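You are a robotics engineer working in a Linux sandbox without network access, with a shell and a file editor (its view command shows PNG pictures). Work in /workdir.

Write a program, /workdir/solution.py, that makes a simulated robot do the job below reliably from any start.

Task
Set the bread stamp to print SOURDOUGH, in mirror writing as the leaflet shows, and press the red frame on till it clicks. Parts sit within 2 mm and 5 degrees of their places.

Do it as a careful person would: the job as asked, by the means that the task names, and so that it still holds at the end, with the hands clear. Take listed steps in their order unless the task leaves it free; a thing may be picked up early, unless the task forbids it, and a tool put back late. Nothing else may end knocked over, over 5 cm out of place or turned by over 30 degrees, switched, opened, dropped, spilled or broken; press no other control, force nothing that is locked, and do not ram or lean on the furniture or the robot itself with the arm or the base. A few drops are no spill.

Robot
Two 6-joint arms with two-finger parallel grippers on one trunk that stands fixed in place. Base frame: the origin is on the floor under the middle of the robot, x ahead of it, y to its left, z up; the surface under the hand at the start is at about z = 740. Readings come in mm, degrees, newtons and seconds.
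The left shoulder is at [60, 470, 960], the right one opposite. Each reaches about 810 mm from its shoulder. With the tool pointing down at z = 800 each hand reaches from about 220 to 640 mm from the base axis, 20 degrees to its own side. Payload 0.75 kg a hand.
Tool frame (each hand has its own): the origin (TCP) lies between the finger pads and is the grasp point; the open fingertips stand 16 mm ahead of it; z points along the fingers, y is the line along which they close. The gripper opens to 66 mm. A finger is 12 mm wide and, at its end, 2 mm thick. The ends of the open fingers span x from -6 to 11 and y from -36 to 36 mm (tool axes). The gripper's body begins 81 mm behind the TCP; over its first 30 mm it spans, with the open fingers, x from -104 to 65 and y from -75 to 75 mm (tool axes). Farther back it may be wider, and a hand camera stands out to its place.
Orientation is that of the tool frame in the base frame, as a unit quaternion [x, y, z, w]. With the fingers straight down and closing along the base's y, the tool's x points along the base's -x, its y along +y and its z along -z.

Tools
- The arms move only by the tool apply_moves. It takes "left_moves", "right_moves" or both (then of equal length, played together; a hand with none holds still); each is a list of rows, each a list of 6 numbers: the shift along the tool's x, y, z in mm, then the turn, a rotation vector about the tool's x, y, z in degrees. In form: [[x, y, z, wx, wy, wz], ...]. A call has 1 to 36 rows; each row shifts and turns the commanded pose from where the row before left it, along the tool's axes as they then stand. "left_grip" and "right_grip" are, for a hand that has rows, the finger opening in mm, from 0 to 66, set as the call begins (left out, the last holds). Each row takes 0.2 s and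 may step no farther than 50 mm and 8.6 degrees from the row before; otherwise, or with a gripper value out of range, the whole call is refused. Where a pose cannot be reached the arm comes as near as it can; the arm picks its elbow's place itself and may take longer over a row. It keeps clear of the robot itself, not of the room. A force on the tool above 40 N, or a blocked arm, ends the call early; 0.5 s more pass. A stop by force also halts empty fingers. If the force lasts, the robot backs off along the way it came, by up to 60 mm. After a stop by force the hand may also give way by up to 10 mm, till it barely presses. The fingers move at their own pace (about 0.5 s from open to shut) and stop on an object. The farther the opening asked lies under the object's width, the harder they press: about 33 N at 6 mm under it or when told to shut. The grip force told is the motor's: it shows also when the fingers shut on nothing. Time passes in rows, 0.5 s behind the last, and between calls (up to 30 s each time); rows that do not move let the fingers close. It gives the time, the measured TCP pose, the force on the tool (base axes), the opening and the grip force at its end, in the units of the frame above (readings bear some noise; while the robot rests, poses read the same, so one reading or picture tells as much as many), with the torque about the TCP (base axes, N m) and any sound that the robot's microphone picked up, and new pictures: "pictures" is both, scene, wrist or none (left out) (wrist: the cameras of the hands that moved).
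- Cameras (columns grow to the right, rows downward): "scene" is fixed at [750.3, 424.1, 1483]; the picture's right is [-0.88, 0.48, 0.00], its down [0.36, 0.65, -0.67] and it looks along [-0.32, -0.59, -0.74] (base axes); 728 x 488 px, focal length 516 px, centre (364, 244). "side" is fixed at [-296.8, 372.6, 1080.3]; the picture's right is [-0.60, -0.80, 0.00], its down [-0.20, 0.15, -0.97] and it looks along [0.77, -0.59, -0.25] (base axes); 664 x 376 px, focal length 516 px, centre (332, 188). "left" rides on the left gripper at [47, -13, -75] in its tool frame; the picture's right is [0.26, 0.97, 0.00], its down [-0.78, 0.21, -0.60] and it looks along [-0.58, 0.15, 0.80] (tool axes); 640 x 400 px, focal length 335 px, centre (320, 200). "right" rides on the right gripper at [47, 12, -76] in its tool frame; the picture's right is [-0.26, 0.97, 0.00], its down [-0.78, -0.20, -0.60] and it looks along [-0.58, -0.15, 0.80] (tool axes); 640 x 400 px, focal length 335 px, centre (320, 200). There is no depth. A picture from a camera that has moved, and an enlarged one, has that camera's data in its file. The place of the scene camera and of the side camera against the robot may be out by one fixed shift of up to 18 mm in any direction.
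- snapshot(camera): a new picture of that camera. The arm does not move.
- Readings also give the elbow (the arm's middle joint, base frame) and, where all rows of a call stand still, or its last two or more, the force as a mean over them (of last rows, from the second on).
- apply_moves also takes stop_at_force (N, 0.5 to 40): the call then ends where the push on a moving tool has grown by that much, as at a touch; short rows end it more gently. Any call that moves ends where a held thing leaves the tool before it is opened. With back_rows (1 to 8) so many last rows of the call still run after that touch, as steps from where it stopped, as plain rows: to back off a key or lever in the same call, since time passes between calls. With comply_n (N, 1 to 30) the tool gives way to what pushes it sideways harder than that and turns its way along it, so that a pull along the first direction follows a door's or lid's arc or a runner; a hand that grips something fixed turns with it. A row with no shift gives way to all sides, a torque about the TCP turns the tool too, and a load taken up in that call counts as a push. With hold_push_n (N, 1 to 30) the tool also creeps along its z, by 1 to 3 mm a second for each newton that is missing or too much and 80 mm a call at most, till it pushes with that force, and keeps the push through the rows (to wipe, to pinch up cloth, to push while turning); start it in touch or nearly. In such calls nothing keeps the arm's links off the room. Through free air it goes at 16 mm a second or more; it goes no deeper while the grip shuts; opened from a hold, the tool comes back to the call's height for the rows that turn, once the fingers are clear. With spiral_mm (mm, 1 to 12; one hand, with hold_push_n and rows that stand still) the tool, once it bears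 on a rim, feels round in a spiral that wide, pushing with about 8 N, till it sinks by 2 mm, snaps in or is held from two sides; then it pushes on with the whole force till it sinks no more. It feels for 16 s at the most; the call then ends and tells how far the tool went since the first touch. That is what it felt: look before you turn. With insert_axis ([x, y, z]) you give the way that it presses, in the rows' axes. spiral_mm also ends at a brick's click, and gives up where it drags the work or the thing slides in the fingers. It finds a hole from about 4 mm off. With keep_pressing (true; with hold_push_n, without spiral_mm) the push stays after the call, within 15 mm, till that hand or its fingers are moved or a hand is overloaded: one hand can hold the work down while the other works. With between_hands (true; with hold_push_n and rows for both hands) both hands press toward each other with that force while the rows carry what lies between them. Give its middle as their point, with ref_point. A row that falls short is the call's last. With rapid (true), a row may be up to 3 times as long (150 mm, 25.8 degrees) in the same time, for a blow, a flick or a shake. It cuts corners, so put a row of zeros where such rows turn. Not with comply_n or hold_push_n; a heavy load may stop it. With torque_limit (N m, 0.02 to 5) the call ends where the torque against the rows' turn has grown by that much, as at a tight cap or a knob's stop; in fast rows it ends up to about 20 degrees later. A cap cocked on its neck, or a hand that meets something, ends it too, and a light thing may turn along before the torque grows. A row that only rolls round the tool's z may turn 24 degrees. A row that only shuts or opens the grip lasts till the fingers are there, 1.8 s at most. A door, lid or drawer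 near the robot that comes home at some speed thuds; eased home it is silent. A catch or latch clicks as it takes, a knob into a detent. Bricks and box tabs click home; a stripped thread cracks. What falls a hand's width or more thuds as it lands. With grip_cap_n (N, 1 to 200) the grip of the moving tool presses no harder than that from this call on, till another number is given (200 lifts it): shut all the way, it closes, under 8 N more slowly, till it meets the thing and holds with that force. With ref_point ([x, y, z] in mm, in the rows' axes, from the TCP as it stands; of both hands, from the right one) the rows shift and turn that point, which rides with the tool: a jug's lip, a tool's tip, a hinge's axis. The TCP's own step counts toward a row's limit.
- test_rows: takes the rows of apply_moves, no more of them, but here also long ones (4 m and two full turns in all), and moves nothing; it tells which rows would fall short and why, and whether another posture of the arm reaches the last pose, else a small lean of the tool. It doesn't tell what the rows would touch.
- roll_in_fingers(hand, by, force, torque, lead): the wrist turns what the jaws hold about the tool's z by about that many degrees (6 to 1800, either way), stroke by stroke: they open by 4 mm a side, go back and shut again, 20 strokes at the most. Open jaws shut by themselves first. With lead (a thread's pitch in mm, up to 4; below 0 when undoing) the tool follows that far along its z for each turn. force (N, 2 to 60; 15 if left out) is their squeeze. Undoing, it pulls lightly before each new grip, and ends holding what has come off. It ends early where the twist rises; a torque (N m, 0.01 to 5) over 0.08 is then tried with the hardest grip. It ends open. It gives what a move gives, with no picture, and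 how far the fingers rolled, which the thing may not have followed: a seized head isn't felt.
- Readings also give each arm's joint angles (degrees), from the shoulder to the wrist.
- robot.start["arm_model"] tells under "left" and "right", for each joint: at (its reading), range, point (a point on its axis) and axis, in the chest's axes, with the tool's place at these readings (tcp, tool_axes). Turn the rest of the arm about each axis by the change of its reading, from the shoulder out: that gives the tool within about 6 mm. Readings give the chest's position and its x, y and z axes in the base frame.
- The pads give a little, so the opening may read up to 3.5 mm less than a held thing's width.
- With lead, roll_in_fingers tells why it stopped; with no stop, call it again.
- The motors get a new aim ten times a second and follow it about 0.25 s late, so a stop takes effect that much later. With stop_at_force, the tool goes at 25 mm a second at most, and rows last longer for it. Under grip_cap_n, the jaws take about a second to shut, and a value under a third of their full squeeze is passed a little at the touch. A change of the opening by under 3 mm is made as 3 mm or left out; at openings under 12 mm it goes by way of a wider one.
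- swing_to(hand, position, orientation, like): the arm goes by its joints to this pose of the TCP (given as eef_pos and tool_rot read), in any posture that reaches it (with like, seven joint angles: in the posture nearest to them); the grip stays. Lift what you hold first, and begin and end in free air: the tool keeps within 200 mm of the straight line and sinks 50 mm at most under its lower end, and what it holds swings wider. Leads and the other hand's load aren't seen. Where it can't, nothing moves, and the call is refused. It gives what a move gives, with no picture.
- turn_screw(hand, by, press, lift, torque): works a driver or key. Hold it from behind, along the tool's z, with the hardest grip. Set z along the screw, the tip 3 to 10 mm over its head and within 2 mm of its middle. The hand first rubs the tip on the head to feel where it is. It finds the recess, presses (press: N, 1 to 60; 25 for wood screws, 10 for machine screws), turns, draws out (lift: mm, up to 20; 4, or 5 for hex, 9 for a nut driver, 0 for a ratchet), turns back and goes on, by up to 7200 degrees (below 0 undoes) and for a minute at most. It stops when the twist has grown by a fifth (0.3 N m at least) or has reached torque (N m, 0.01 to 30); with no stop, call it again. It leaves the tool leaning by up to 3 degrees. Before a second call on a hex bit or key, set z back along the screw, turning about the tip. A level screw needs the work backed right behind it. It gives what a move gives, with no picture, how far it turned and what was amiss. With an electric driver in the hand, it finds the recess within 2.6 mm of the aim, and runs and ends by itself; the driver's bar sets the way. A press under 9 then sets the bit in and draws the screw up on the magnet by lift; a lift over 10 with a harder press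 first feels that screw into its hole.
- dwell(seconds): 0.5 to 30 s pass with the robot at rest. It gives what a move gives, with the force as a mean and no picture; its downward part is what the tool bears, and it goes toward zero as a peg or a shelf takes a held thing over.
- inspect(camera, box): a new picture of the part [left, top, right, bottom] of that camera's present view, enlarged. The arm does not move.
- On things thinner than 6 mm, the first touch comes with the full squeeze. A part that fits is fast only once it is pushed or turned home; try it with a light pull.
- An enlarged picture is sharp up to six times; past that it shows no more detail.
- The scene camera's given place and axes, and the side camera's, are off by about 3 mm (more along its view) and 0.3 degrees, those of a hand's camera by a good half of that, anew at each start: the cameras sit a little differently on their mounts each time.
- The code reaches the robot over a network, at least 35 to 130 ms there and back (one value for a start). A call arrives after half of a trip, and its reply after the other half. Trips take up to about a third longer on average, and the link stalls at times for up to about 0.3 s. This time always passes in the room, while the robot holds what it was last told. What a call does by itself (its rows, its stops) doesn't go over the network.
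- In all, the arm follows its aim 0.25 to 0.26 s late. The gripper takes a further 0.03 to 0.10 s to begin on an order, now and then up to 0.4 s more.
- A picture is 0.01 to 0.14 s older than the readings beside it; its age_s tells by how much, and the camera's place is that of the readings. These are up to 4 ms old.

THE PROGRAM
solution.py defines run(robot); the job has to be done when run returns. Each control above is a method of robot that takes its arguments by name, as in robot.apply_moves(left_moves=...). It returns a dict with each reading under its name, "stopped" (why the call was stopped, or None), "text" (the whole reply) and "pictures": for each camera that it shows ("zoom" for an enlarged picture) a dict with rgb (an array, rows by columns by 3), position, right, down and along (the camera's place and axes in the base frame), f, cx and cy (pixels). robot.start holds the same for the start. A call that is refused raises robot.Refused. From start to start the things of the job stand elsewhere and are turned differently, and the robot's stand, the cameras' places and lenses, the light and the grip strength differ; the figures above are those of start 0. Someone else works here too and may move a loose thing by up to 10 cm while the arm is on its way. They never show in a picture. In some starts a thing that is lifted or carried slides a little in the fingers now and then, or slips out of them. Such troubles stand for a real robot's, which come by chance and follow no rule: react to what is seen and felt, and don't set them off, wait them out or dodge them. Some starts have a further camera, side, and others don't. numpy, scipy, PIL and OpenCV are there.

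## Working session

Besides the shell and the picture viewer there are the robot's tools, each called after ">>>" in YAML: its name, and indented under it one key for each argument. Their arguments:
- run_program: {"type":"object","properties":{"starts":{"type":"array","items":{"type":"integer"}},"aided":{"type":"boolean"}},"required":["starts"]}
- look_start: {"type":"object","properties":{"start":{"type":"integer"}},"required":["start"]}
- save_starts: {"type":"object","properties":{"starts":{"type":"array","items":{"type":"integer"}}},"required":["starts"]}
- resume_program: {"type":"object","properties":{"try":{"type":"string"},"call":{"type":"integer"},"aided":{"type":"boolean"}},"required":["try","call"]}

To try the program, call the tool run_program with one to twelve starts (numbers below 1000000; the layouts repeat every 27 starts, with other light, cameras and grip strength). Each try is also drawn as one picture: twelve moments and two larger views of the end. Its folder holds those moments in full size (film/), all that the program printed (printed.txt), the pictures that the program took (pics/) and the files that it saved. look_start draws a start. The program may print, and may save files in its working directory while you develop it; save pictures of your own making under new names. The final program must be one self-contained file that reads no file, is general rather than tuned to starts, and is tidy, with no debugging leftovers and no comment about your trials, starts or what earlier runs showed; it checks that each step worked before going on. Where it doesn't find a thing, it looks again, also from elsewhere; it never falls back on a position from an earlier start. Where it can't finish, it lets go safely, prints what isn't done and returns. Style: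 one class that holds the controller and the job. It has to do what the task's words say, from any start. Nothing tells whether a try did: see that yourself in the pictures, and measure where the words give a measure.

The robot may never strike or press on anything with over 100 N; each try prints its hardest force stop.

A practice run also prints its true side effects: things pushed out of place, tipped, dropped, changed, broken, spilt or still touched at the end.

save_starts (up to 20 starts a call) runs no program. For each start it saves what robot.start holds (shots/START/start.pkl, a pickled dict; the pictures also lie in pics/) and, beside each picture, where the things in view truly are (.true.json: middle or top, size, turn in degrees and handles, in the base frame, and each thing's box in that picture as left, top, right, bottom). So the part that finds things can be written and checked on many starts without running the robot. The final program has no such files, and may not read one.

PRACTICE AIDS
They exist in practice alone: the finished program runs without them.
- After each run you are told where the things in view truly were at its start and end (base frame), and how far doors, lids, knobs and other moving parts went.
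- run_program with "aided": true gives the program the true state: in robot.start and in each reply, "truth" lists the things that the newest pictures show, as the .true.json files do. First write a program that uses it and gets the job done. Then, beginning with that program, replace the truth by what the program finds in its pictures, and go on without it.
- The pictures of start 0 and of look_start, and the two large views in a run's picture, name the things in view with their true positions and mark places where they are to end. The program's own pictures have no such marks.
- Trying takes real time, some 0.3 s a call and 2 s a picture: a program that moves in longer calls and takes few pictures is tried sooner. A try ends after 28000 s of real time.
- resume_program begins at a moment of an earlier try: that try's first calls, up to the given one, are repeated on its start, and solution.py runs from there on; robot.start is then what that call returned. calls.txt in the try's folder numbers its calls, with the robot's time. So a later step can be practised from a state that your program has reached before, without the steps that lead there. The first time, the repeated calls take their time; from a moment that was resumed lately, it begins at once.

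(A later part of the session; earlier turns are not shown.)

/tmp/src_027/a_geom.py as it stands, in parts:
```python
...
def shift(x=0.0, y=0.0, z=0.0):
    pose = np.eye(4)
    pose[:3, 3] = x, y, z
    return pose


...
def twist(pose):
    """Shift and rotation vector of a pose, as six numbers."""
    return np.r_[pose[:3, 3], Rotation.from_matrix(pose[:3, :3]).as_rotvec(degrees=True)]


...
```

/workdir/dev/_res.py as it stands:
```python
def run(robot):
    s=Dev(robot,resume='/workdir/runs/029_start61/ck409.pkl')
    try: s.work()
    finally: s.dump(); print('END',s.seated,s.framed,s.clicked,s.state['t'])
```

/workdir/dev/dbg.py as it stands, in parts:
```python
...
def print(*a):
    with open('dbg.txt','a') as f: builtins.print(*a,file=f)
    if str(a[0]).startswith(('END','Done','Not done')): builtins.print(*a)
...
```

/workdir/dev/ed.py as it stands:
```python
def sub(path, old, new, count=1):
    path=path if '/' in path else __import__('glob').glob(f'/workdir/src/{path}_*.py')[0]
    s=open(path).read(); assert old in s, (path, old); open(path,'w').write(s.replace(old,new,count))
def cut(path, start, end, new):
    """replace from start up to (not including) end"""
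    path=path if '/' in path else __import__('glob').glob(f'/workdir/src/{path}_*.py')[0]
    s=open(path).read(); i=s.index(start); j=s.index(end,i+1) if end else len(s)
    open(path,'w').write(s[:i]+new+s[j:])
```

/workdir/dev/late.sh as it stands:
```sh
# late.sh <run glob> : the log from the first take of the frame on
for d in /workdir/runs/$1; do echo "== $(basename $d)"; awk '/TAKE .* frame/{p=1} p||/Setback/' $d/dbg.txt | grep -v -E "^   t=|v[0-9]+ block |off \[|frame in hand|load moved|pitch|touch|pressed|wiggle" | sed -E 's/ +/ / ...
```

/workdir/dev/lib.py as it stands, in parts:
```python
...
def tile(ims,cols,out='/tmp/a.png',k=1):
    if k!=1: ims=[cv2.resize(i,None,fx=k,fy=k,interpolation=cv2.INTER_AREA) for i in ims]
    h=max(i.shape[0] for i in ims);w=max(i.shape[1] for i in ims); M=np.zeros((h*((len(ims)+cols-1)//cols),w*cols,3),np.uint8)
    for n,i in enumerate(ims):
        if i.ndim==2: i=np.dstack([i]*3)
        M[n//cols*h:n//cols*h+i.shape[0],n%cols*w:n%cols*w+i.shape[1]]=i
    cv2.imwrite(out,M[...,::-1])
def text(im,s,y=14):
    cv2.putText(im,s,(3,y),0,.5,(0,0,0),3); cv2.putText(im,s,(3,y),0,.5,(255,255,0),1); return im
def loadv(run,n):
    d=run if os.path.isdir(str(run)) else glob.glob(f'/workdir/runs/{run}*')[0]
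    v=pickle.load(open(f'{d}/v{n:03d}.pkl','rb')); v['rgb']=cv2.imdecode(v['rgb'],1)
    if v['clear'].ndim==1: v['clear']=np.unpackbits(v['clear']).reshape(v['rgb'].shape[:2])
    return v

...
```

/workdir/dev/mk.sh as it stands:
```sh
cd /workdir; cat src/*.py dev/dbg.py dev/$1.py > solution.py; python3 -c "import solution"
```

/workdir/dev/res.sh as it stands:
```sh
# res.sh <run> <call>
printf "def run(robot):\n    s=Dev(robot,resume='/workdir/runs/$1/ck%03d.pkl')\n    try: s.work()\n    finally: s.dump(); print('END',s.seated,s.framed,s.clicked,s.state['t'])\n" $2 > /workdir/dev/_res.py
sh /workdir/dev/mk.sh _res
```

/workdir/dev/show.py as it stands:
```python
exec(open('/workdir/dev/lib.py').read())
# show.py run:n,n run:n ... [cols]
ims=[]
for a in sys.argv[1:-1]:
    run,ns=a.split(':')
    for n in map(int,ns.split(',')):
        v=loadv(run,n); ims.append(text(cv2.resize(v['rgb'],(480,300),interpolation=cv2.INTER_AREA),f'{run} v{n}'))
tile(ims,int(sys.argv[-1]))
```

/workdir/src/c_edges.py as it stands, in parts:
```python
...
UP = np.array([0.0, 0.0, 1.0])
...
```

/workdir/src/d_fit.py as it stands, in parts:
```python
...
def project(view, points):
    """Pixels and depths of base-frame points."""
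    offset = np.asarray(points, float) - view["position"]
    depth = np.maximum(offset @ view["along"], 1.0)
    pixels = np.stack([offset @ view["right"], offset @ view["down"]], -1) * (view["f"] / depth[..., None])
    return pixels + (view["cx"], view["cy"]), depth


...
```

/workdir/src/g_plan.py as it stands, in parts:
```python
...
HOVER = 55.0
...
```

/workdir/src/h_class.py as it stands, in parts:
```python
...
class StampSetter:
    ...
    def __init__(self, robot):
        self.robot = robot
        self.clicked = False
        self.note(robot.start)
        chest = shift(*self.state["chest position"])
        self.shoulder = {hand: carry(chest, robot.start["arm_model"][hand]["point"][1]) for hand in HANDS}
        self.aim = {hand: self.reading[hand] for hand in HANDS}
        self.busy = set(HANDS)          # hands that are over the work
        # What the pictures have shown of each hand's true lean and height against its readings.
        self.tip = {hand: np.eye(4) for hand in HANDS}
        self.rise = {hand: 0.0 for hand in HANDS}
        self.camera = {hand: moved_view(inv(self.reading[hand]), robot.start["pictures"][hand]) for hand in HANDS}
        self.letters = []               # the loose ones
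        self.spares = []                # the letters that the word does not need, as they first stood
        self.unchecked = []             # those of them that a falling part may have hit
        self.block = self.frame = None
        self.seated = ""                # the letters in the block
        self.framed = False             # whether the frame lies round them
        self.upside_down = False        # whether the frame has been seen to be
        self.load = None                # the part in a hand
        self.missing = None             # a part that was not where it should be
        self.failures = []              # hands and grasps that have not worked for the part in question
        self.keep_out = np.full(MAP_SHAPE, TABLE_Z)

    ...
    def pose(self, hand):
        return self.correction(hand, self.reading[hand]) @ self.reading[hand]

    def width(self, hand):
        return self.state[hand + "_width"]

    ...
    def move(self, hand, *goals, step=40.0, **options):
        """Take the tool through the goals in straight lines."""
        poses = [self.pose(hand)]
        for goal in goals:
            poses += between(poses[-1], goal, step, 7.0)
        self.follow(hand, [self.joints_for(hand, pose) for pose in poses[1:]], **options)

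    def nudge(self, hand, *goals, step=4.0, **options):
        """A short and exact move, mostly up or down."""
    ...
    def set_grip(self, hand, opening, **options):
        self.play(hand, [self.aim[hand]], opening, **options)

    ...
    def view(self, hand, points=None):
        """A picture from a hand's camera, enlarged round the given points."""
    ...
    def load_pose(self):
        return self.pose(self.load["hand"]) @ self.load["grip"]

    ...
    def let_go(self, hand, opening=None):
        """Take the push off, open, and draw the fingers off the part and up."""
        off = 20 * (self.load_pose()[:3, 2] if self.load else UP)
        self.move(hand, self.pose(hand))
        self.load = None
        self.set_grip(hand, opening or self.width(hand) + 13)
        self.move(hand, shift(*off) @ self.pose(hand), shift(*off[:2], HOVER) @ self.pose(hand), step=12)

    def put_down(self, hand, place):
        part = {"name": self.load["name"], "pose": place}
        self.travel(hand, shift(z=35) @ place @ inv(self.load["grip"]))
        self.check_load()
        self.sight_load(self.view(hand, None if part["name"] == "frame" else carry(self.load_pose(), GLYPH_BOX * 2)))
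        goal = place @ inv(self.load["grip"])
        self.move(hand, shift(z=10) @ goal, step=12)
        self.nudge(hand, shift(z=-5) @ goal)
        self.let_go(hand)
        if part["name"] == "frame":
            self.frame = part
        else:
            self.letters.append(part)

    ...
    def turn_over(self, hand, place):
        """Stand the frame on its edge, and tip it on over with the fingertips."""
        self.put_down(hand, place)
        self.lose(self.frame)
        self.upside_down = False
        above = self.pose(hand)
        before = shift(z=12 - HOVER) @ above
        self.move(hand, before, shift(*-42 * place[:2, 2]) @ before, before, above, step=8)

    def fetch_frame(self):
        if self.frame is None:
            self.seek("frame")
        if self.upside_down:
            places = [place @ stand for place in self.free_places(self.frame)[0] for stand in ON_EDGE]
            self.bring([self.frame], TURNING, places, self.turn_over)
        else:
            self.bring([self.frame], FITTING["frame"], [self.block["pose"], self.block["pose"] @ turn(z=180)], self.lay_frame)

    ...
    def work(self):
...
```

View /workdir/runs/030_start61/film.png

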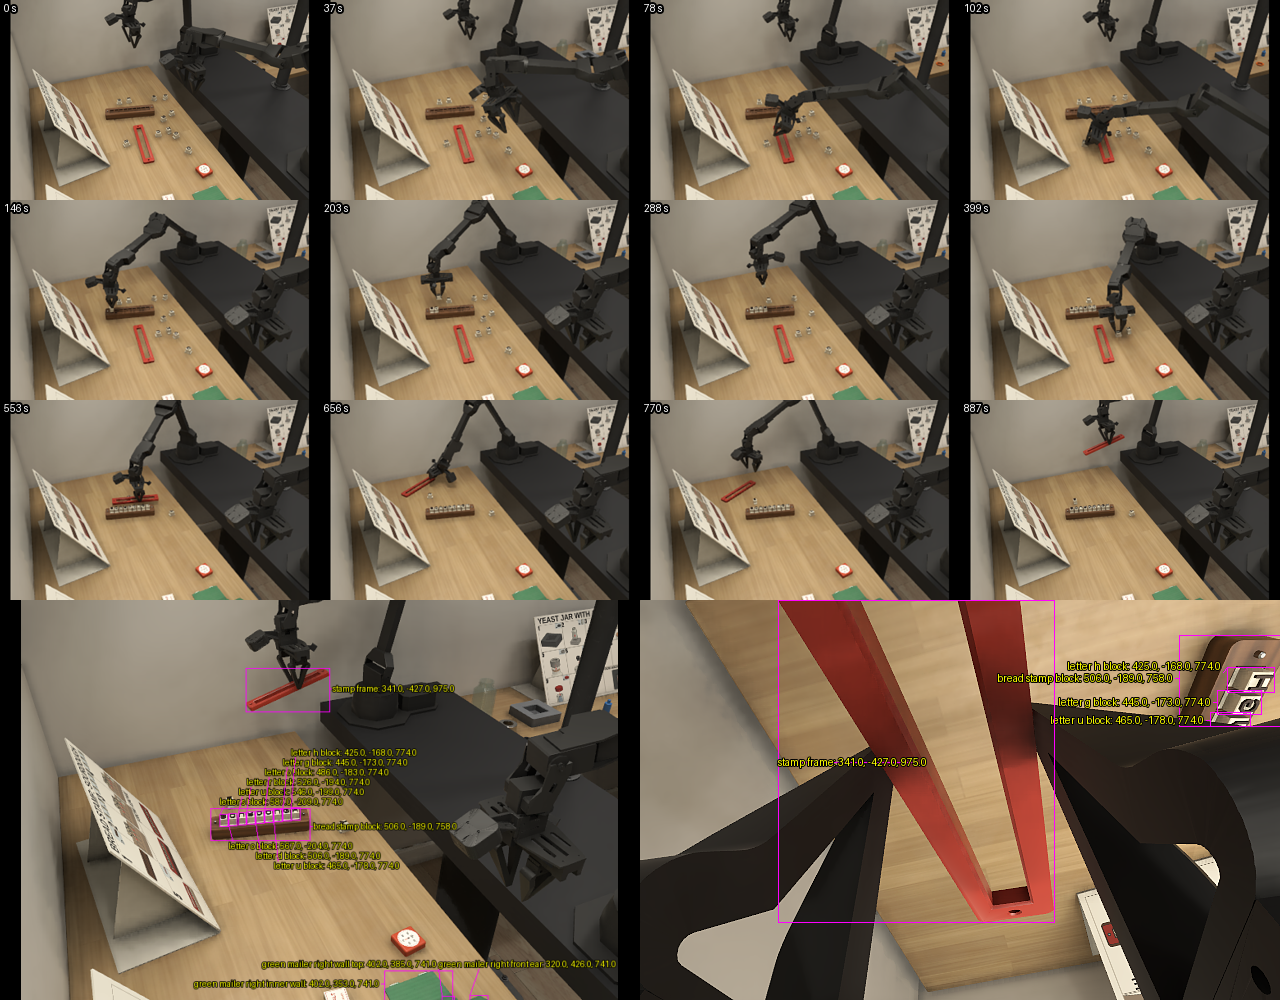

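```bash
cd /workdir && cut -c1-200 runs/030_start61/dbg.txt | sed -n '70,125p'; python3 dev/show.py 030_start61:156,157,166,167,171,172 3
```

```text
   t=701.8 #476 r n=2 err [0.08 1.11 2.84] q [ 0.08 -0.28 -0.05  0.11  0.25  0.1 ] F [16.5, 2.4, -4.1]
   t=703.8 #477 r n=5 err [-0.63  0.31 -0.35] q [ 0.04  0.1  -0.12 -0.01  0.27 -0.14] F [-9.9, -1.4, 2.9]
   t=706.7 #479 r n=3 err [-0.7  0.  -1.8] q [ 0.01  0.11  0.16  0.02 -0.15 -0.13] F [4.0, 0.3, -6.4]
   width 43.1
      v171 frame in hand 0.8
       hole 0.93 0.16 8
Setback: the frame is upside down
      checkpoint 481 step
   t=711.1 #483 r n=9 err [ 0.86  0.47 -0.81] q [-0.02  0.26 -0.34  0.2   0.06 -0.04] F [2.6, 0.2, 2.7]
      v173 frame in hand 0.81
   t=712.8 #485 r n=3 err [ 4.15 -0.23 13.57] q [-0.01 -1.05 -0.76 -0.14  1.16  0.07] F [-13.7, 0.1, 16.9]
   t=715.4 #486 r n=8 err [ 9.14 -0.42 27.57] q [-0.03 -2.86 -0.08 -0.11  0.58  0.05] F [-14.1, -1.2, 28.2]
   t=716.6 #487 r n=1 err [-0.1  0.5  0.5] q [ 0.03  0.12 -0.34  0.03  0.46  0.17] F [-6.4, 0.5, -0.7]
   t=720.1 #489 r n=5 err [0.51 0.19 0.8 ] q [-0.   -0.12  0.07  0.07 -0.17 -0.14] F [-1.9, 0.3, -5.6]
      checkpoint 489 step
TAKE right frame [ 588. -448.] 30 spin 90 tilt 38 x -104 q [  9.  48. 100. -58.  32. -60.] cpu 33.0
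   t=726.3 #491 r n=16 err [ 3.57 -0.41  0.41] q [-0.23  0.33 -0.71  0.12  0.07 -0.35] F [2.0, 0.5, 3.2]
       pitch [-15, -13] 0.4
Setback: the frame is not where it was
      checkpoint 492 step
   t=734.4 #494 r n=15 err [-1.5  1.1 -0.5] q [ 0.17 -0.28  0.52  0.01 -0.27 -0.14] F [-5.4, 0.1, -3.0]
       pitch [81, 127] 0.91
       pitch [2, 8] 0.8
      v176 fallen [ 602.7  -460.82  761.61   -6.7    -0.47   30.41] False
      checkpoint 496 step
TAKE right frame [ 603. -461.] 30 spin 90 tilt 38 x -104 q [ 10.  47.  99. -63.  38. -57.] cpu 44.3
   t=747.4 #498 r n=16 err [2.22 1.18 1.48] q [ 0.01  0.01 -0.41  0.12 -0.01  0.47] F [4.1, 1.1, -0.2]
       pitch [62, 101] 0.83
   t=753.1 #500 r n=9 err [4.52 1.23 2.1 ] q [-0.    0.01 -0.64  0.1  -0.17 -0.38] F [-3.0, -0.4, 3.7]
   t=754.8 #502 r n=3 err [1.32 0.7  1.27] q [ 0.06 -0.12 -0.11 -0.05 -0.04  0.03] F [1.6, -1.6, 3.8]
   t=756.8 #503 r n=5 err [1.78 0.65 4.24] q [ 0.06 -0.56 -0.07  0.26  0.12 -0.24] F [-6.8, -0.7, 8.6]
   t=758.2 #504 r n=2 err [2.26 0.51 4.16] q [ 0.05 -0.47 -0.22  0.34  0.21 -0.42] F [-9.1, -0.7, 9.9]
   t=760.6 #506 r n=1 err [0.3 0.  0.1] q [-0.01  0.01 -0.07  0.05  0.02 -0.08] F [-1.3, -1.1, -1.2]
   t=764.0 #508 r n=5 err [2.8 1.  2.6] q [-0.09 -0.23 -0.49  0.69 -0.16 -0.6 ] F [3.6, 0.5, -5.9]
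Setback: the fingers did not close well on the frame
      checkpoint 508 step
TAKE right frame [ 592. -479.] 27 spin -0 tilt -0 x -18 q [ -1.  59.  63.  -1.  58. -28.] cpu 49.0
   t=770.4 #510 r n=16 err [-2.24  0.46 -0.18] q [ 0.01 -0.28  0.54  0.09 -0.13 -0.45] F [-8.3, -0.1, -0.4]
       pitch [64, 108] 0.9
   t=775.7 #512 r n=8 err [-3.04  0.6  -1.36] q [ 0.02 -0.13  0.56  0.14  0.04 -0.05] F [-4.9, 1.0, 2.3]
   t=777.8 #514 r n=5 err [ 1.38 -0.54  0.74] q [ 0.   -0.14  0.12 -0.18 -0.46  0.16] F [0.3, 0.3, 2.9]
   t=780.7 #516 r n=3 err [-0.8 -0.4 -2.3] q [-0.03  0.47 -0.42 -0.06  0.54 -0.1 ] F [-1.1, 0.3, -6.1]
   width 43.1
   t=787.0 #518 r n=23 err [ 1.97 -0.17  1.09] q [ 0.05 -0.01 -0.33 -0.14  0.12  0.15] F [2.5, 0.0, 3.0]
      v181 frame in hand 0.85
      v181 load moved [2.65 0.3  0.91 0.77 0.27 0.37]
   t=788.7 #520 r n=3 err [ 4.64  1.18 12.9 ] q [ 0.11 -1.78 -0.26  0.11  1.15 -0.01] F [-12.6, 1.6, 25.8]
HEARD 521 [] stopped in row 7 (right hand): the force on the tool passed its limit at 42 N (the readings are from after the stop); the commanded pose is now the measured one {}
Setback: the right arm was stopped: stopped in row 7 (right hand): the force on the tool passed its limit at 42 N (the readings are from after the stop); the commanded pose is now the measured one
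      checkpoint 521 step
   t=794.2 #523 r n=6 err [ 0.34 -0.82  0.8 ] q [-0.07 -0.2   0.15 -0.05 -0.24  0.23] F [1.8, 0.5, 2.6]
      v182 frame in hand 0.8
      v182 load moved [-1.15 -0.05  0.04  2.61  2.36 -0.58]
   t=795.9 #525 r n=3 err [ 4.11  0.2  15.98] q [-0.08 -2.14 -0.14  0.11  1.41  0.21] F [-20.0, 2.2, 30.4]
HEARD 526 [] stopped in row 7 (right hand): the force on the tool passed its limit at 45 N (the readings are from after the stop); the commanded pose is now the measured one {}
Setback: the right arm was stopped: stopped in row 7 (right hand): the force on the tool passed its limit at 45 N (the readings are from after the stop); the commanded pose is now the measured one
```

View /tmp/a.png

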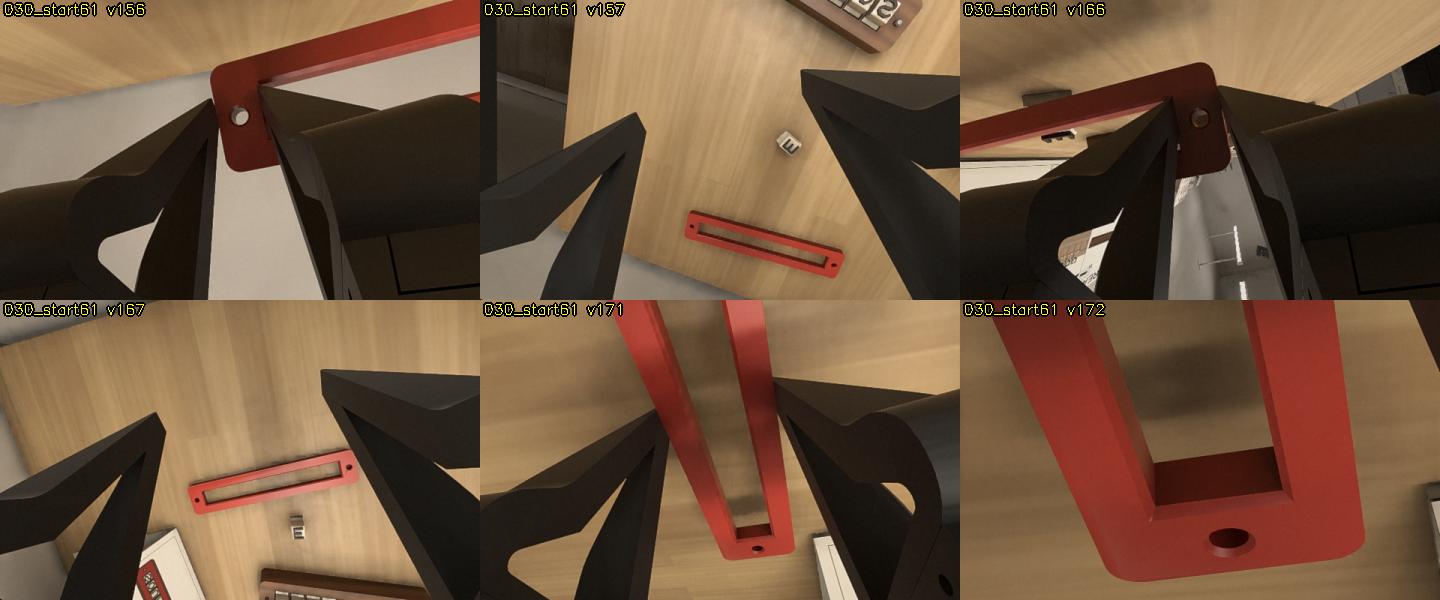

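```bash
cd /workdir && cat > /tmp/e.py <<'E'
exec(open('/workdir/dev/ed.py').read())
cut('h','''        self.move(hand, shift(z=10) @ goal, step=12)
        self.nudge(hand, shift(z=-5) @ goal)''','''        self.let_go(hand)
        if part["name"] == "frame":''','''        self.move(hand, shift(z=14) @ goal, step=12)
        for height in range(9, -27, -7):
            self.nudge(hand, shift(z=min(height, (self.pose(hand) - goal)[2, 3] - 5)) @ goal)
            if (self.pose(hand) - goal)[2, 3] > height + 3:
                break
        self.rise[hand] -= (self.pose(hand) - goal)[2, 3]
''')
cut('h','''        above = self.pose(hand)
        before = shift(z=12 - HOVER) @ above''','''    def fetch_frame''','''        before = shift(z=19 - HOVER) @ self.pose(hand)
        beyond = shift(*-42 * place[:2, 2]) @ before
        self.move(hand, before, beyond, shift(z=HOVER) @ beyond, step=8)

''')
E
python3 /tmp/e.py; sed -n '/def put_down/,/def put_aside/p' src/h_class.py
cat > dev/t25.py <<'E'
import re,glob,sys,numpy as np
# z error of the last lowering nudge in relays
Z=[]
for f in sorted(sum([glob.glob(f'/workdir/runs/{p}*/dbg.txt') for p in sys.argv[1:]],[])):
    for blk in open(f).read().split('TAKE')[1:]:
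        blk=blk.split('checkpoint')[0]
        if ' off [' in blk or 'Setback' in blk or 'width' not in blk: continue
        e=[[float(x) for x in m.split()] for m in re.findall(r' err \[(.*?)\]',blk.split('width')[1])]
        if len(e)>=5: Z.append((e[1][2],e[2][2],'frame' in blk.split('\n')[0]))
Z=np.array(Z); np.set_printoptions(precision=1,suppress=True,linewidth=200)
print(len(Z)); print(np.sort(Z[Z[:,2]==0,1])); print(np.sort(Z[Z[:,2]==1,1])); print(np.sort(Z[Z[:,2]==0,0]))
E
python3 dev/t25.py 024 027 029
```

```text
    def put_down(self, hand, place):
        part = {"name": self.load["name"], "pose": place}
        self.travel(hand, shift(z=35) @ place @ inv(self.load["grip"]))
        self.check_load()
        self.sight_load(self.view(hand, None if part["name"] == "frame" else carry(self.load_pose(), GLYPH_BOX * 2)))
        goal = place @ inv(self.load["grip"])
        self.move(hand, shift(z=14) @ goal, step=12)
        for height in range(9, -27, -7):
            self.nudge(hand, shift(z=min(height, (self.pose(hand) - goal)[2, 3] - 5)) @ goal)
            if (self.pose(hand) - goal)[2, 3] > height + 3:
                break
        self.rise[hand] -= (self.pose(hand) - goal)[2, 3]
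        self.let_go(hand)
        if part["name"] == "frame":
            self.frame = part
        else:
            self.letters.append(part)

    def put_aside(self):
82
[-1.3 -0.1  1.1  1.2  1.2  1.4  1.6  2.   2.   2.4  2.9  2.9  2.9  3.   3.3  3.9  4.   4.   4.1  4.2  4.3  4.4  4.4  4.5  4.5  4.7  4.8  4.9  4.9  4.9  5.   5.   5.   5.   5.1  5.1  5.1  5.2  5.2
  5.3  5.4  5.4  5.5  5.5  5.5  5.6  5.6  5.6  5.7  5.7  5.7  5.8  5.8  5.9  5.9  5.9  6.   6.   6.7  6.7  6.9  7.2  7.5  7.8  9.   9.1]
[-0.1  0.7  1.   2.3  3.8  4.7  5.   5.2  5.2  5.4  5.5  5.8  6.4  7.2  7.6 15.7]
[-2.8 -2.7 -2.6 -2.4 -2.2 -2.  -1.9 -1.9 -1.7 -1.7 -1.6 -1.5 -1.5 -1.4 -1.4 -1.4 -1.3 -1.1 -1.1 -1.  -1.  -1.  -1.  -0.8 -0.6 -0.6 -0.6 -0.6 -0.6 -0.5 -0.4 -0.4 -0.4 -0.4 -0.3 -0.3 -0.2 -0.1 -0.1
 -0.1  0.   0.   0.1  0.1  0.1  0.1  0.2  0.2  0.3  0.3  0.3  0.3  0.3  0.6  0.7  0.7  0.9  0.9  1.   1.1  1.3  1.6  1.7  2.1  2.1  2.4]
```

```bash
cd /workdir && cat > /tmp/e.py <<'E'
exec(open('/workdir/dev/ed.py').read())
cut('h','''        self.move(hand, shift(z=14) @ goal, step=12)''','''        self.let_go(hand)
        if part["name"] == "frame":''','''        self.move(hand, shift(z=12) @ goal, step=12)
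        for _ in range(5):
            height = (self.pose(hand) - goal)[2, 3]
            self.nudge(hand, shift(z=height - 8) @ goal)
            if (self.pose(hand) - goal)[2, 3] > height - 4.5:
                self.rise[hand] -= (self.pose(hand) - goal)[2, 3]
                break
''')
sub('h','''    def put_down(self, hand, place):
''','''    def put_down(self, hand, place):
        """Lower the carried part till the table holds it back, and let it go."""
''')
E
python3 /tmp/e.py; sh dev/res.sh 029_start61 409
```

```text
(no output)
```

>>> resume_program:
  try: "029_start61"
  call: 409

```text
start 61: the program ran to its end; ended at 1511 s after 470 calls; force stops 0; side effects: bs e10 was pushed out of place; picture: runs/031_start61/film.png
truly, at the start (base frame, mm): bread stamp block middle [507.0, -188.0, 758.0], turned 166.0 degrees; letter s block middle [585.0, 9.0, 753.0], turned 92.0 degrees; letter o block middle [376.0, 44.0, 753.0], turned -79.0 degrees; letter u block middle [530.0, -291.0, 753.0], turned -103.0 degrees; letter r block middle [380.0, -81.0, 753.0], turned 97.0 degrees; letter d block middle [301.0, -240.0, 753.0], turned 124.0 degrees; letter o block middle [369.0, 144.0, 753.0], turned -139.0 degrees; letter u block middle [442.0, 5.0, 753.0], turned -100.0 degrees; letter g block middle [357.0, -254.0, 753.0], turned 35.0 degrees; letter h block middle [392.0, 3.0, 753.0], turned 0.0 degrees; stamp frame middle [518.0, 23.0, 745.0], turned 82.0 degrees; letter e block middle [482.0, -285.0, 753.0], turned -98.0 degrees; letter y block middle [327.0, -105.0, 753.0], turned -85.0 degrees; thermometer middle [362.0, 255.0, 748.0], turned -82.0 degrees; green mailer right inner wall middle [402.0, 353.0, 741.0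], turned to 0.0 degrees (shut 90.0, open 0.0); salt box middle [537.0, 330.0, 748.0], turned -98.0 degrees
truly, at the end (base frame, mm): bread stamp block middle [506.0, -189.0, 758.0], turned 166.0 degrees; letter s block middle [587.0, -209.0, 774.0], turned -14.0 degrees; letter o block middle [567.0, -204.0, 774.0], turned 166.0 degrees; letter u block middle [546.0, -199.0, 774.0], turned -14.0 degrees; letter r block middle [526.0, -194.0, 774.0], turned -14.0 degrees; letter d block middle [506.0, -189.0, 774.0], turned -14.0 degrees; letter o block middle [486.0, -183.0, 774.0], turned 166.0 degrees; letter u block middle [465.0, -178.0, 774.0], turned -15.0 degrees; letter g block middle [445.0, -173.0, 774.0], turned -14.0 degrees; letter h block middle [425.0, -168.0, 774.0], turned -14.0 degrees; stamp frame middle [588.0, -471.0, 745.0], turned -147.0 degrees; green mailer right front ear middle [320.0, 426.0, 741.0], turned to -0.0 degrees (shut 90.0, open 0.0); green mailer right outer wall middle [402.0, 417.0, 741.0], turned to -0.0 degrees (shut 90.0, open 0.0); green mailer right wall top middle [402.0, 385.0, 741.0], turned to 0.0 degrees (shut 90.0, open 0.0); green mailer right inner wall middle [402.0, 353.0, 741.0], turned to 0.0 degrees (shut 90.0, open 0.0); green mailer front wall middle [319.0, 540.0, 741.0], turned to 0.0 degrees (shut 90.0, open 0.0)
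truly, parts that move: green mailer right inner wall turns from 90 (shut) to 0 (open) degrees: 0 at the start, 0 to 0 on the way, 0 at the end; green mailer right front ear turns from 90 (shut) to 0 (open) degrees: -0 at the start, -0 to -0 on the way, -0 at the end; green mailer right outer wall turns from 90 (shut) to 0 (open) degrees: -0 at the start, -0 to -0 on the way, -0 at the end; green mailer right wall top turns from 90 (shut) to 0 (open) degrees: 0 at the start, 0 to 0 on the way, 0 at the end; green mailer front wall turns from 90 (shut) to 0 (open) degrees: 0 at the start, 0 to 0 on the way, 0 at the end
Not done: the letters are set, but the frame has not clicked home.
END SOURDOUGH False False 1511.0
```

```bash
cd /workdir && sh dev/late.sh '031*'; sh dev/res.sh 029_start66 400
```

```text
== 031_start61
TAKE right frame [ 372. -304.] -60 spin 90 tilt 38 x 104  width 18 
#428  v158 fallen [ 577 -524 742 -2 -1 5] [ 149 -302 -27 -2 -1 19] 
#432 TAKE right frame [ 578. -525.] 5 spin -0 tilt -0 x -0  width 42  hole 0 0 8 !the frame is upside down 
#442 HEARD 444 ['heard: thud'] stopped in row 33 (right hand): the held thing left the tool; the commanded pose is now the measured one {} !the right arm was stopped: sto
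#444 !the frame is not in the fingers 
#444  v164 fallen [ 590 -508 739 -3 1 33] [ 155 -283 -30 -4 0 47] 
#448 TAKE right frame [ 591. -509.] 34 spin 180 tilt -0 x 0  width 43 
#466 TAKE right frame [ 420. -472.] 150 spin -90 tilt 38 x 104  width 18 
#485  v173 fallen [ 599 -399 733 -3 -3 151] False 
#490 TAKE right frame [ 599. -400.] 151 spin -0 tilt -0 x -0  width 43  hole 0 0 8 !the frame is upside down 
#500 HEARD 502 [] stopped in row 6 (right hand): the held thing left the tool; the commanded pose is now the measured one {} !the right arm was stopped: stopped in row 6 
#502 !the frame is not in the fingers 
#502  v180 fallen [ 593 -415 749 -1 1 143] [ 137 -183 -20 -1 1 159] 
#507 TAKE right frame [ 594. -415.] 144 spin 90 tilt 38 x 104 !the frame is not where it was 
#511  v183 fallen [ 594 -402 742 1 0 144] [ 137 -183 -27 1 1 159] 
#515 TAKE right frame [ 595. -402.] 145 spin 180 tilt -0 x 0  width 43 
#534 TAKE right frame [ 420. -472.] 150 spin -90 tilt 38 x 104  width 18 
#552  v193 fallen [ 577 -405 741 0 0 1] False 
#560 TAKE right frame [ 578. -405.] 1 spin -0 tilt -0 x 15  width 43  hole 0 0 8 !the frame is upside down 
#570 
#580 TAKE right frame [ 588. -472.] -150 spin -90 tilt 38 x 104  width 18 
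#599  v205 fallen [ 577 -401 740 -1 0 -178] False 
#607 TAKE right frame [ 578. -401.] -178 spin 180 tilt -0 x -36  width 42 
#625 TAKE right frame [ 396. -352.] 120 spin -0 tilt -0 x -0  width 42  hole 0 0 8 !the frame is upside down 
#636 
#646 TAKE right frame [ 396. -352.] -60 spin 180 tilt -0 x 0  width 43 
#664 TAKE right frame [ 420. -472.] 150 spin -90 tilt 38 x 104  width 18 
#682  v223 fallen [ 577 -398 740 0 0 1 ] False 
#690 TAKE right frame [ 577. -399.] 2 spin -0 tilt -0 x 36  width 43 
#708 TAKE right frame [ 396. -352.] -60 spin -0 tilt -0 x -0  width 43  hole 0 0 8 !the frame is upside down 
#718 
#728 TAKE right frame [ 396. -352.] -60 spin 180 tilt -0 x 0  width 42 
#746 TAKE right frame [ 420. -472.] 150 spin -90 tilt 38 x 104  width 18 
#764  v241 fallen [ 578 -401 740 0 0 2] False 
#772 TAKE right frame [ 578. -401.] 2 spin -0 tilt -0 x 36  width 43 
#789 TAKE right frame [ 396. -352.] -60 spin -0 tilt -0 x -0  width 43  hole 0 0 8 !the frame is upside down 
#799 
#808 TAKE right frame [ 396. -352.] -60 spin 180 tilt -0 x 0  width 42 
#827 TAKE right frame [ 420. -472.] 150 spin -90 tilt 38 x 104  width 18 
#845  v257 fallen [ 584 -364 716 5 43 -173] [ 118 -175 -53 -0 40 -157] 
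#849 TAKE right frame [ 584. -364.] -179 spin 180 tilt -0 x 54 !the frame has been turned 
#852 TAKE right frame [ 588. -385.] -180 spin 180 tilt -0 x -15  width 42  hole 0 0 8 !the frame is upside down Not done: the letters are set, but the frame has not click
```

>>> resume_program:
  try: "029_start66"
  call: 400

```text
start 66: the program ran to its end; ended at 1724 s after 472 calls; force stops 0; side effects: none; picture: runs/032_start66/film.png
truly, at the start (base frame, mm): bread stamp block middle [466.0, -85.0, 758.0], turned -84.0 degrees; letter s block middle [451.0, 145.0, 753.0], turned 44.0 degrees; letter o block middle [291.0, 99.0, 753.0], turned -76.0 degrees; letter u block middle [378.0, -84.0, 753.0], turned -121.0 degrees; letter r block middle [406.0, 74.0, 753.0], turned 134.0 degrees; letter d block middle [395.0, 151.0, 753.0], turned 22.0 degrees; letter o block middle [366.0, -38.0, 753.0], turned 128.0 degrees; letter u block middle [340.0, -196.0, 753.0], turned 9.0 degrees; letter g block middle [460.0, -415.0, 753.0], turned 44.0 degrees; letter h block middle [384.0, -167.0, 753.0], turned -15.0 degrees; stamp frame middle [602.0, -160.0, 745.0], turned -84.0 degrees; letter y block middle [327.0, -105.0, 753.0], turned -85.0 degrees; thermometer middle [362.0, 255.0, 748.0], turned -82.0 degrees; letter e block middle [482.0, -285.0, 753.0], turned -98.0 degrees; green mailer right inner wall middle [402.0, 353.0, 741.0], turned to 0.0 degrees (shut 90.0, open 0.0); green mailer right wall top middle [402.0, 385.0, 741.0], turned to 0.0 degrees (shut 90.0, open 0.0)
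truly, at the end (base frame, mm): 
truly, parts that move: green mailer right inner wall turns from 90 (shut) to 0 (open) degrees: 0 at the start, 0 to 0 on the way, 0 at the end; green mailer right wall top turns from 90 (shut) to 0 (open) degrees: 0 at the start, 0 to 0 on the way, 0 at the end; green mailer right front ear turns from 90 (shut) to 0 (open) degrees: -0 at the start, -0 to -0 on the way, -0 at the end; green mailer right outer wall turns from 90 (shut) to 0 (open) degrees: -0 at the start, -0 to -0 on the way, -0 at the end; green mailer front wall turns from 90 (shut) to 0 (open) degrees: 0 at the start, 0 to 0 on the way, 0 at the end
Not done: the letters are set, but the frame has not clicked home.
END SOURDOUGH False False 1724.3
```

```bash
cd /workdir && sh dev/late.sh '032*'
```

```text
== 032_start66
TAKE right frame [ 492. -376.] 0 spin 90 tilt 38 x -104  width 18 
#418  v146 fallen [354 159 746 -0 0 34] [-242 -86 -23 -1 -0 120] 
#423 TAKE left frame [354. 159.] 35 spin -0 tilt -0 x -0  width 43 
#439 TAKE right frame [372. 80.] 60 spin -0 tilt -15 x -18  width 43  hole 0 0 8 !the frame is upside down 
#452 
#461 TAKE right frame [372. 80.] 60 spin -0 tilt -14 x -39  width 43 
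#480 TAKE right frame [ 348. -424.] -90 spin 90 tilt 38 x 104  width 18 
#499  v163 fallen [ 608 -293 738 -0 -0 60] [209 130 -31 -0 -1 149] 
#504 TAKE right frame [ 609. -293.] 61 spin -0 tilt -5 x -1  width 43  hole 0 0 8 !the frame is upside down 
#515 
#524 TAKE right frame [ 588. -280.] 90 spin 180 tilt 7 x -1  width 43 
#543 TAKE right frame [ 396. -448.] 120 spin -90 tilt 38 x -104  width 18 
#560  v175 fallen [ 421 -391 739 2 -3 0] False 
#563 TAKE right frame [ 421. -391.] 1 spin -0 tilt -0 x 15 !the frame is not where it was 
#566  v177 fallen [ 400 -408. 739 -0 -5 -179] [314 -82 -30 2 -2 -89] 
#569 TAKE right frame [ 401. -408.] -179 spin 180 tilt -0 x 0  width 43  hole 0 0 8 !the frame is upside down 
#579 
#589 TAKE right frame [ 420. -400.] 150 spin -90 tilt 38 x -104  width 18 
#608  v187 fallen [ 591 -535 748 3 -0 -179] False 
#612 TAKE right frame [ 591. -535.] -179 spin 180 tilt -5 x 1  width 43  hole 0 0 8 !the frame is upside down 
#622 
#631 TAKE right frame [ 588. -496.] 30 spin 90 tilt 38 x -104  width 18 
#651  v197 fallen [ 583 -413 732 -1 -1 152] False 
#655 TAKE right frame [ 584. -413.] 153 spin -0 tilt -0 x -0  width 43  hole 0 0 8 !the frame is upside down 
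#665 
#674 TAKE right frame [ 588. -400.] 90 spin 180 tilt -0 x 0  width 43 
#692 TAKE right frame [ 420. -448.] -60 spin 90 tilt 38 x 104  width 18 
#713  v210 fallen [ 617 -547 740 -1 -0 31] False 
#717 TAKE right frame [ 618. -548.] 31 spin -0 tilt -0 x 15  width 43  hole 0 0 8 !the frame is upside down 
#727 
#736 TAKE right frame [ 588. -496.] 30 spin 90 tilt 38 x -104 HEARD 745 [] stopped in row 5 (right hand): the held thing left the tool; the commanded pose is now the meas
#745 !the frame is not in the fingers 
#745  v218 fallen [ 592 -508 738 -4 -1 31] False 
#748 TAKE right frame [ 592. -508.] 32 spin 180 tilt -0 x 0  width 43 
#767 TAKE right frame [ 420. -448.] -30 spin 90 tilt 38 x 104  width 18 
#784  v226 fallen [ 414 -339 739 -0 2 -178] False 
#788 TAKE right frame [ 415. -339.] -179 spin 180 tilt -0 x 0  width 43  hole 0 0 8 !the frame is upside down 
#799 
#808 TAKE right frame [ 396. -328.] 120 spin -90 tilt 38 x -104  width 18 
#827  v236 fallen [ 252 -278 757 2 2 89] [ 191 -223 -12 -0 4 178] 
#831 TAKE right frame [ 253. -278.] 89 spin 180 tilt -0 x 0 !the frame is not where it was 
#837  v241 fallen [ 248 -283 746 0 1 88] [ 184 -224 -23 -0 1 178 ] 
#842 TAKE right frame [ 248. -284.] 89 spin -0 tilt -0 x 15 !the frame is not where it was 
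#845  v243 fallen [ 261 -291 750 4 9 89] [ 185 -224 -19 -4 13 177] 
#848 TAKE right frame [ 261. -292.] 90 spin -0 tilt -0 x -15  width 43  hole 0 0 8 !the frame is upside down Not done: the letters are set, but the frame has not clicked 
```

```bash
cd /workdir && cat > dev/x2.py <<'E'
class X(Dev):
    def shot(s,hand,tag):
        s.view(hand)
        p=s.robot.snapshot(camera='scene')['pictures']['scene']
        px=project(p,s.pose(hand)[:3,3])[0]
        z=s.robot.inspect(camera='scene',box=[int(max(0,px[0]-75)),int(max(0,px[1]-50)),int(px[0]+75),int(px[1]+50)])['pictures']['zoom']
        cv2.imwrite(f'z{s.n:03d}.png',z['rgb'][...,::-1]); print('SHOT',s.n,tag,twist(s.pose(hand)))
    def let_go(s,hand,opening=None):
        off = 20 * (s.load_pose()[:3, 2] if s.load else UP)
        s.shot(hand,'down')
        s.move(hand, s.pose(hand)); s.load = None
        s.set_grip(hand, opening or s.width(hand) + 13); s.shot(hand,'open')
        p=s.pose(hand)
        s.move(hand, shift(*off) @ p, step=12); s.shot(hand,'off')
        s.move(hand, shift(*off[:2], HOVER) @ p, step=12); s.shot(hand,'up')
    def turn_over(s,hand,place):
        s.put_down(hand,place)
        before = shift(z=19 - HOVER) @ s.pose(hand)
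        for d in (0,14,28,42):
            s.move(hand,shift(*-d*place[:2,2])@before,step=8); s.shot(hand,d)
        s.move(hand,shift(z=HOVER)@s.pose(hand),step=8); s.shot(hand,'end')
        raise SystemExit
def run(robot):
    s=X(robot,resume='/workdir/runs/029_start61/ck409.pkl')
    try: s.work()
    except SystemExit: pass
E
sh dev/mk.sh x2
```

```text
(no output)
```

>>> resume_program:
  try: "029_start61"
  call: 409

```text
start 61: the program ran to its end; ended at 613 s after 51 calls; force stops 0; side effects: bs e10 was pushed out of place; picture: runs/033_start61/film.png
truly, at the start (base frame, mm): bread stamp block middle [507.0, -188.0, 758.0], turned 166.0 degrees; letter s block middle [585.0, 9.0, 753.0], turned 92.0 degrees; letter o block middle [376.0, 44.0, 753.0], turned -79.0 degrees; letter u block middle [530.0, -291.0, 753.0], turned -103.0 degrees; letter r block middle [380.0, -81.0, 753.0], turned 97.0 degrees; letter d block middle [301.0, -240.0, 753.0], turned 124.0 degrees; letter o block middle [369.0, 144.0, 753.0], turned -139.0 degrees; letter u block middle [442.0, 5.0, 753.0], turned -100.0 degrees; letter g block middle [357.0, -254.0, 753.0], turned 35.0 degrees; letter h block middle [392.0, 3.0, 753.0], turned 0.0 degrees; stamp frame middle [518.0, 23.0, 745.0], turned 82.0 degrees; letter e block middle [482.0, -285.0, 753.0], turned -98.0 degrees; letter y block middle [327.0, -105.0, 753.0], turned -85.0 degrees; thermometer middle [362.0, 255.0, 748.0], turned -82.0 degrees; green mailer right inner wall middle [402.0, 353.0, 741.0], turned to 0.0 degrees (shut 90.0, open 0.0); salt box middle [537.0, 330.0, 748.0], turned -98.0 degrees
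truly, at the end (base frame, mm): bread stamp block middle [506.0, -189.0, 758.0], turned 166.0 degrees; letter s block middle [587.0, -209.0, 774.0], turned -14.0 degrees; letter o block middle [567.0, -204.0, 774.0], turned 166.0 degrees; letter u block middle [546.0, -199.0, 774.0], turned -14.0 degrees; letter r block middle [526.0, -194.0, 774.0], turned -14.0 degrees; letter d block middle [506.0, -189.0, 774.0], turned -14.0 degrees; letter o block middle [486.0, -183.0, 774.0], turned 166.0 degrees; letter u block middle [465.0, -178.0, 774.0], turned -15.0 degrees; letter g block middle [445.0, -173.0, 774.0], turned -14.0 degrees; letter h block middle [425.0, -168.0, 774.0], turned -14.0 degrees; stamp frame middle [578.0, -519.0, 745.0], turned -175.0 degrees; letter e block middle [565.0, -368.0, 753.0], turned -127.0 degrees; green mailer right front ear middle [320.0, 426.0, 741.0], turned to -0.0 degrees (shut 90.0, open 0.0); green mailer right outer wall middle [402.0, 417.0, 741.0], turned to -0.0 degrees (shut 90.0, open 0.0); green mailer right wall top middle [402.0, 385.0, 741.0], turned to 0.0 degrees (shut 90.0, open 0.0); green mailer right inner wall middle [402.0, 353.0, 741.0], turned to 0.0 degrees (shut 90.0, open 0.0)
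truly, parts that move: green mailer right inner wall turns from 90 (shut) to 0 (open) degrees: 0 at the start, 0 to 0 on the way, 0 at the end; green mailer right front ear turns from 90 (shut) to 0 (open) degrees: -0 at the start, -0 to -0 on the way, -0 at the end; green mailer right outer wall turns from 90 (shut) to 0 (open) degrees: -0 at the start, -0 to -0 on the way, -0 at the end; green mailer right wall top turns from 90 (shut) to 0 (open) degrees: 0 at the start, 0 to 0 on the way, 0 at the end
```

```bash
cd /workdir && grep SHOT runs/033*/dbg.txt; cat > /tmp/s.py <<'E'
exec(open('/workdir/dev/lib.py').read())
run=sys.argv[1]; ims=[]
for f in sorted(glob.glob(f'/workdir/runs/{run}*/z*.png')):
    n=int(f[-7:-4]); a=cv2.resize(loadv(run,n)['rgb'],(320,200),interpolation=cv2.INTER_AREA); b=cv2.resize(cv2.imread(f)[...,::-1],(320,214))
    ims.append(text(np.vstack([a,b]).copy(),str(n)))
tile(ims,5)
E
python3 /tmp/s.py 033
```

```text
SHOT 157 down [ 460.6  -496.1   768.86   95.28   90.74  -50.01]
SHOT 158 open [ 461.5  -495.3   768.06   95.49   90.82  -49.74]
SHOT 159 off [ 460.9  -474.2   768.36   95.87   91.09  -49.18]
SHOT 160 up [ 463.1  -473.2   824.26   96.26   90.75  -48.69]
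SHOT 161 0 [ 463.6  -472.8   787.16   96.34   90.72  -48.21]
SHOT 162 14 [ 464.6  -486.    791.06   96.58   90.53  -47.73]
SHOT 163 28 [ 465.3  -501.5   788.86   96.61   90.55  -48.04]
SHOT 164 42 [ 465.9  -513.8   791.06   96.65   90.75  -47.91]
SHOT 165 end [ 467.7  -512.2   847.16   97.38   90.64  -46.99]
```

View /tmp/a.png

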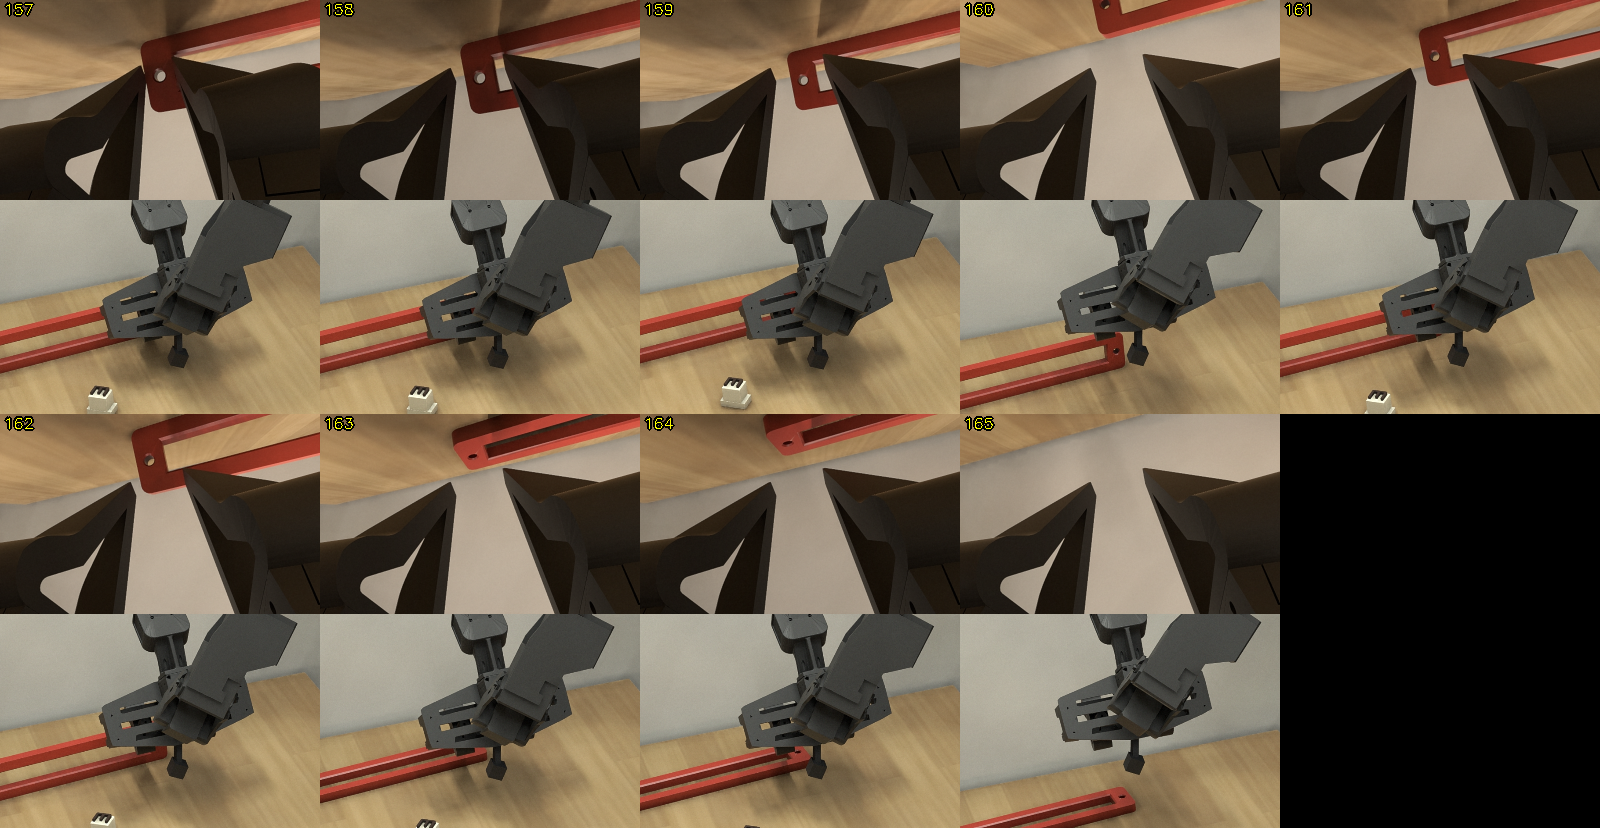

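```bash
cd /workdir && cat > /tmp/e.py <<'E'
exec(open('/workdir/dev/ed.py').read())
cut('h','''        before = shift(z=19 - HOVER) @ self.pose(hand)''','''    def fetch_frame''','''        above = self.pose(hand)
        beyond, lower = shift(*-56 * place[:2, 2]) @ above, shift(z=19 - HOVER)
        self.move(hand, beyond, lower @ beyond, lower @ above, above, step=10)

''')
sub('h','"""Stand the frame on its edge, and tip it on over with the fingertips."""','"""Stand the frame on its edge, reach over it and draw it on over with the fingertips."""')
E
python3 /tmp/e.py; sh dev/res.sh 029_start61 409
```

```text
(no output)
```

>>> resume_program:
  try: "029_start61"
  call: 409

```text
start 61: the program ran to its end; ended at 751 s after 94 calls; force stops 0; side effects: none; picture: runs/034_start61/film.png
truly, at the start (base frame, mm): bread stamp block middle [507.0, -188.0, 758.0], turned 166.0 degrees; letter s block middle [585.0, 9.0, 753.0], turned 92.0 degrees; letter o block middle [376.0, 44.0, 753.0], turned -79.0 degrees; letter u block middle [530.0, -291.0, 753.0], turned -103.0 degrees; letter r block middle [380.0, -81.0, 753.0], turned 97.0 degrees; letter d block middle [301.0, -240.0, 753.0], turned 124.0 degrees; letter o block middle [369.0, 144.0, 753.0], turned -139.0 degrees; letter u block middle [442.0, 5.0, 753.0], turned -100.0 degrees; letter g block middle [357.0, -254.0, 753.0], turned 35.0 degrees; letter h block middle [392.0, 3.0, 753.0], turned 0.0 degrees; stamp frame middle [518.0, 23.0, 745.0], turned 82.0 degrees; letter e block middle [482.0, -285.0, 753.0], turned -98.0 degrees; letter y block middle [327.0, -105.0, 753.0], turned -85.0 degrees; thermometer middle [362.0, 255.0, 748.0], turned -82.0 degrees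; green mailer right inner wall middle [402.0, 353.0, 741.0], turned to 0.0 degrees (shut 90.0, open 0.0); salt box middle [537.0, 330.0, 748.0], turned -98.0 degrees
truly, at the end (base frame, mm): bread stamp block middle [506.0, -188.0, 758.0], turned 166.0 degrees; letter s block middle [588.0, -209.0, 774.0], turned -14.0 degrees; letter o block middle [567.0, -203.0, 774.0], turned 166.0 degrees; letter u block middle [547.0, -198.0, 774.0], turned -14.0 degrees; letter r block middle [527.0, -193.0, 774.0], turned -14.0 degrees; letter d block middle [506.0, -188.0, 774.0], turned -14.0 degrees; letter o block middle [486.0, -183.0, 774.0], turned 166.0 degrees; letter u block middle [466.0, -178.0, 774.0], turned -15.0 degrees; letter g block middle [446.0, -173.0, 774.0], turned -14.0 degrees; letter h block middle [425.0, -168.0, 774.0], turned -14.0 degrees; stamp frame middle [506.0, -188.0, 774.0], turned 166.0 degrees; green mailer right front ear middle [320.0, 426.0, 741.0], turned to -0.0 degrees (shut 90.0, open 0.0); green mailer right outer wall middle [402.0, 417.0, 741.0], turned to -0.0 degrees (shut 90.0, open 0.0); green mailer right wall top middle [402.0, 385.0, 741.0], turned to 0.0 degrees (shut 90.0, open 0.0); green mailer right inner wall middle [402.0, 353.0, 741.0], turned to 0.0 degrees (shut 90.0, open 0.0); green mailer front wall middle [319.0, 540.0, 741.0], turned to 0.0 degrees (shut 90.0, open 0.0)
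truly, parts that move: green mailer right inner wall turns from 90 (shut) to 0 (open) degrees: 0 at the start, 0 to 0 on the way, 0 at the end; green mailer right front ear turns from 90 (shut) to 0 (open) degrees: -0 at the start, -0 to -0 on the way, -0 at the end; green mailer right outer wall turns from 90 (shut) to 0 (open) degrees: -0 at the start, -0 to -0 on the way, -0 at the end; green mailer right wall top turns from 90 (shut) to 0 (open) degrees: 0 at the start, 0 to 0 on the way, 0 at the end; green mailer front wall turns from 90 (shut) to 0 (open) degrees: 0 at the start, 0 to 0 on the way, 0 at the end
Done: the stamp prints SOURDOUGH, and the frame has clicked home.
END SOURDOUGH True True 751.3
```

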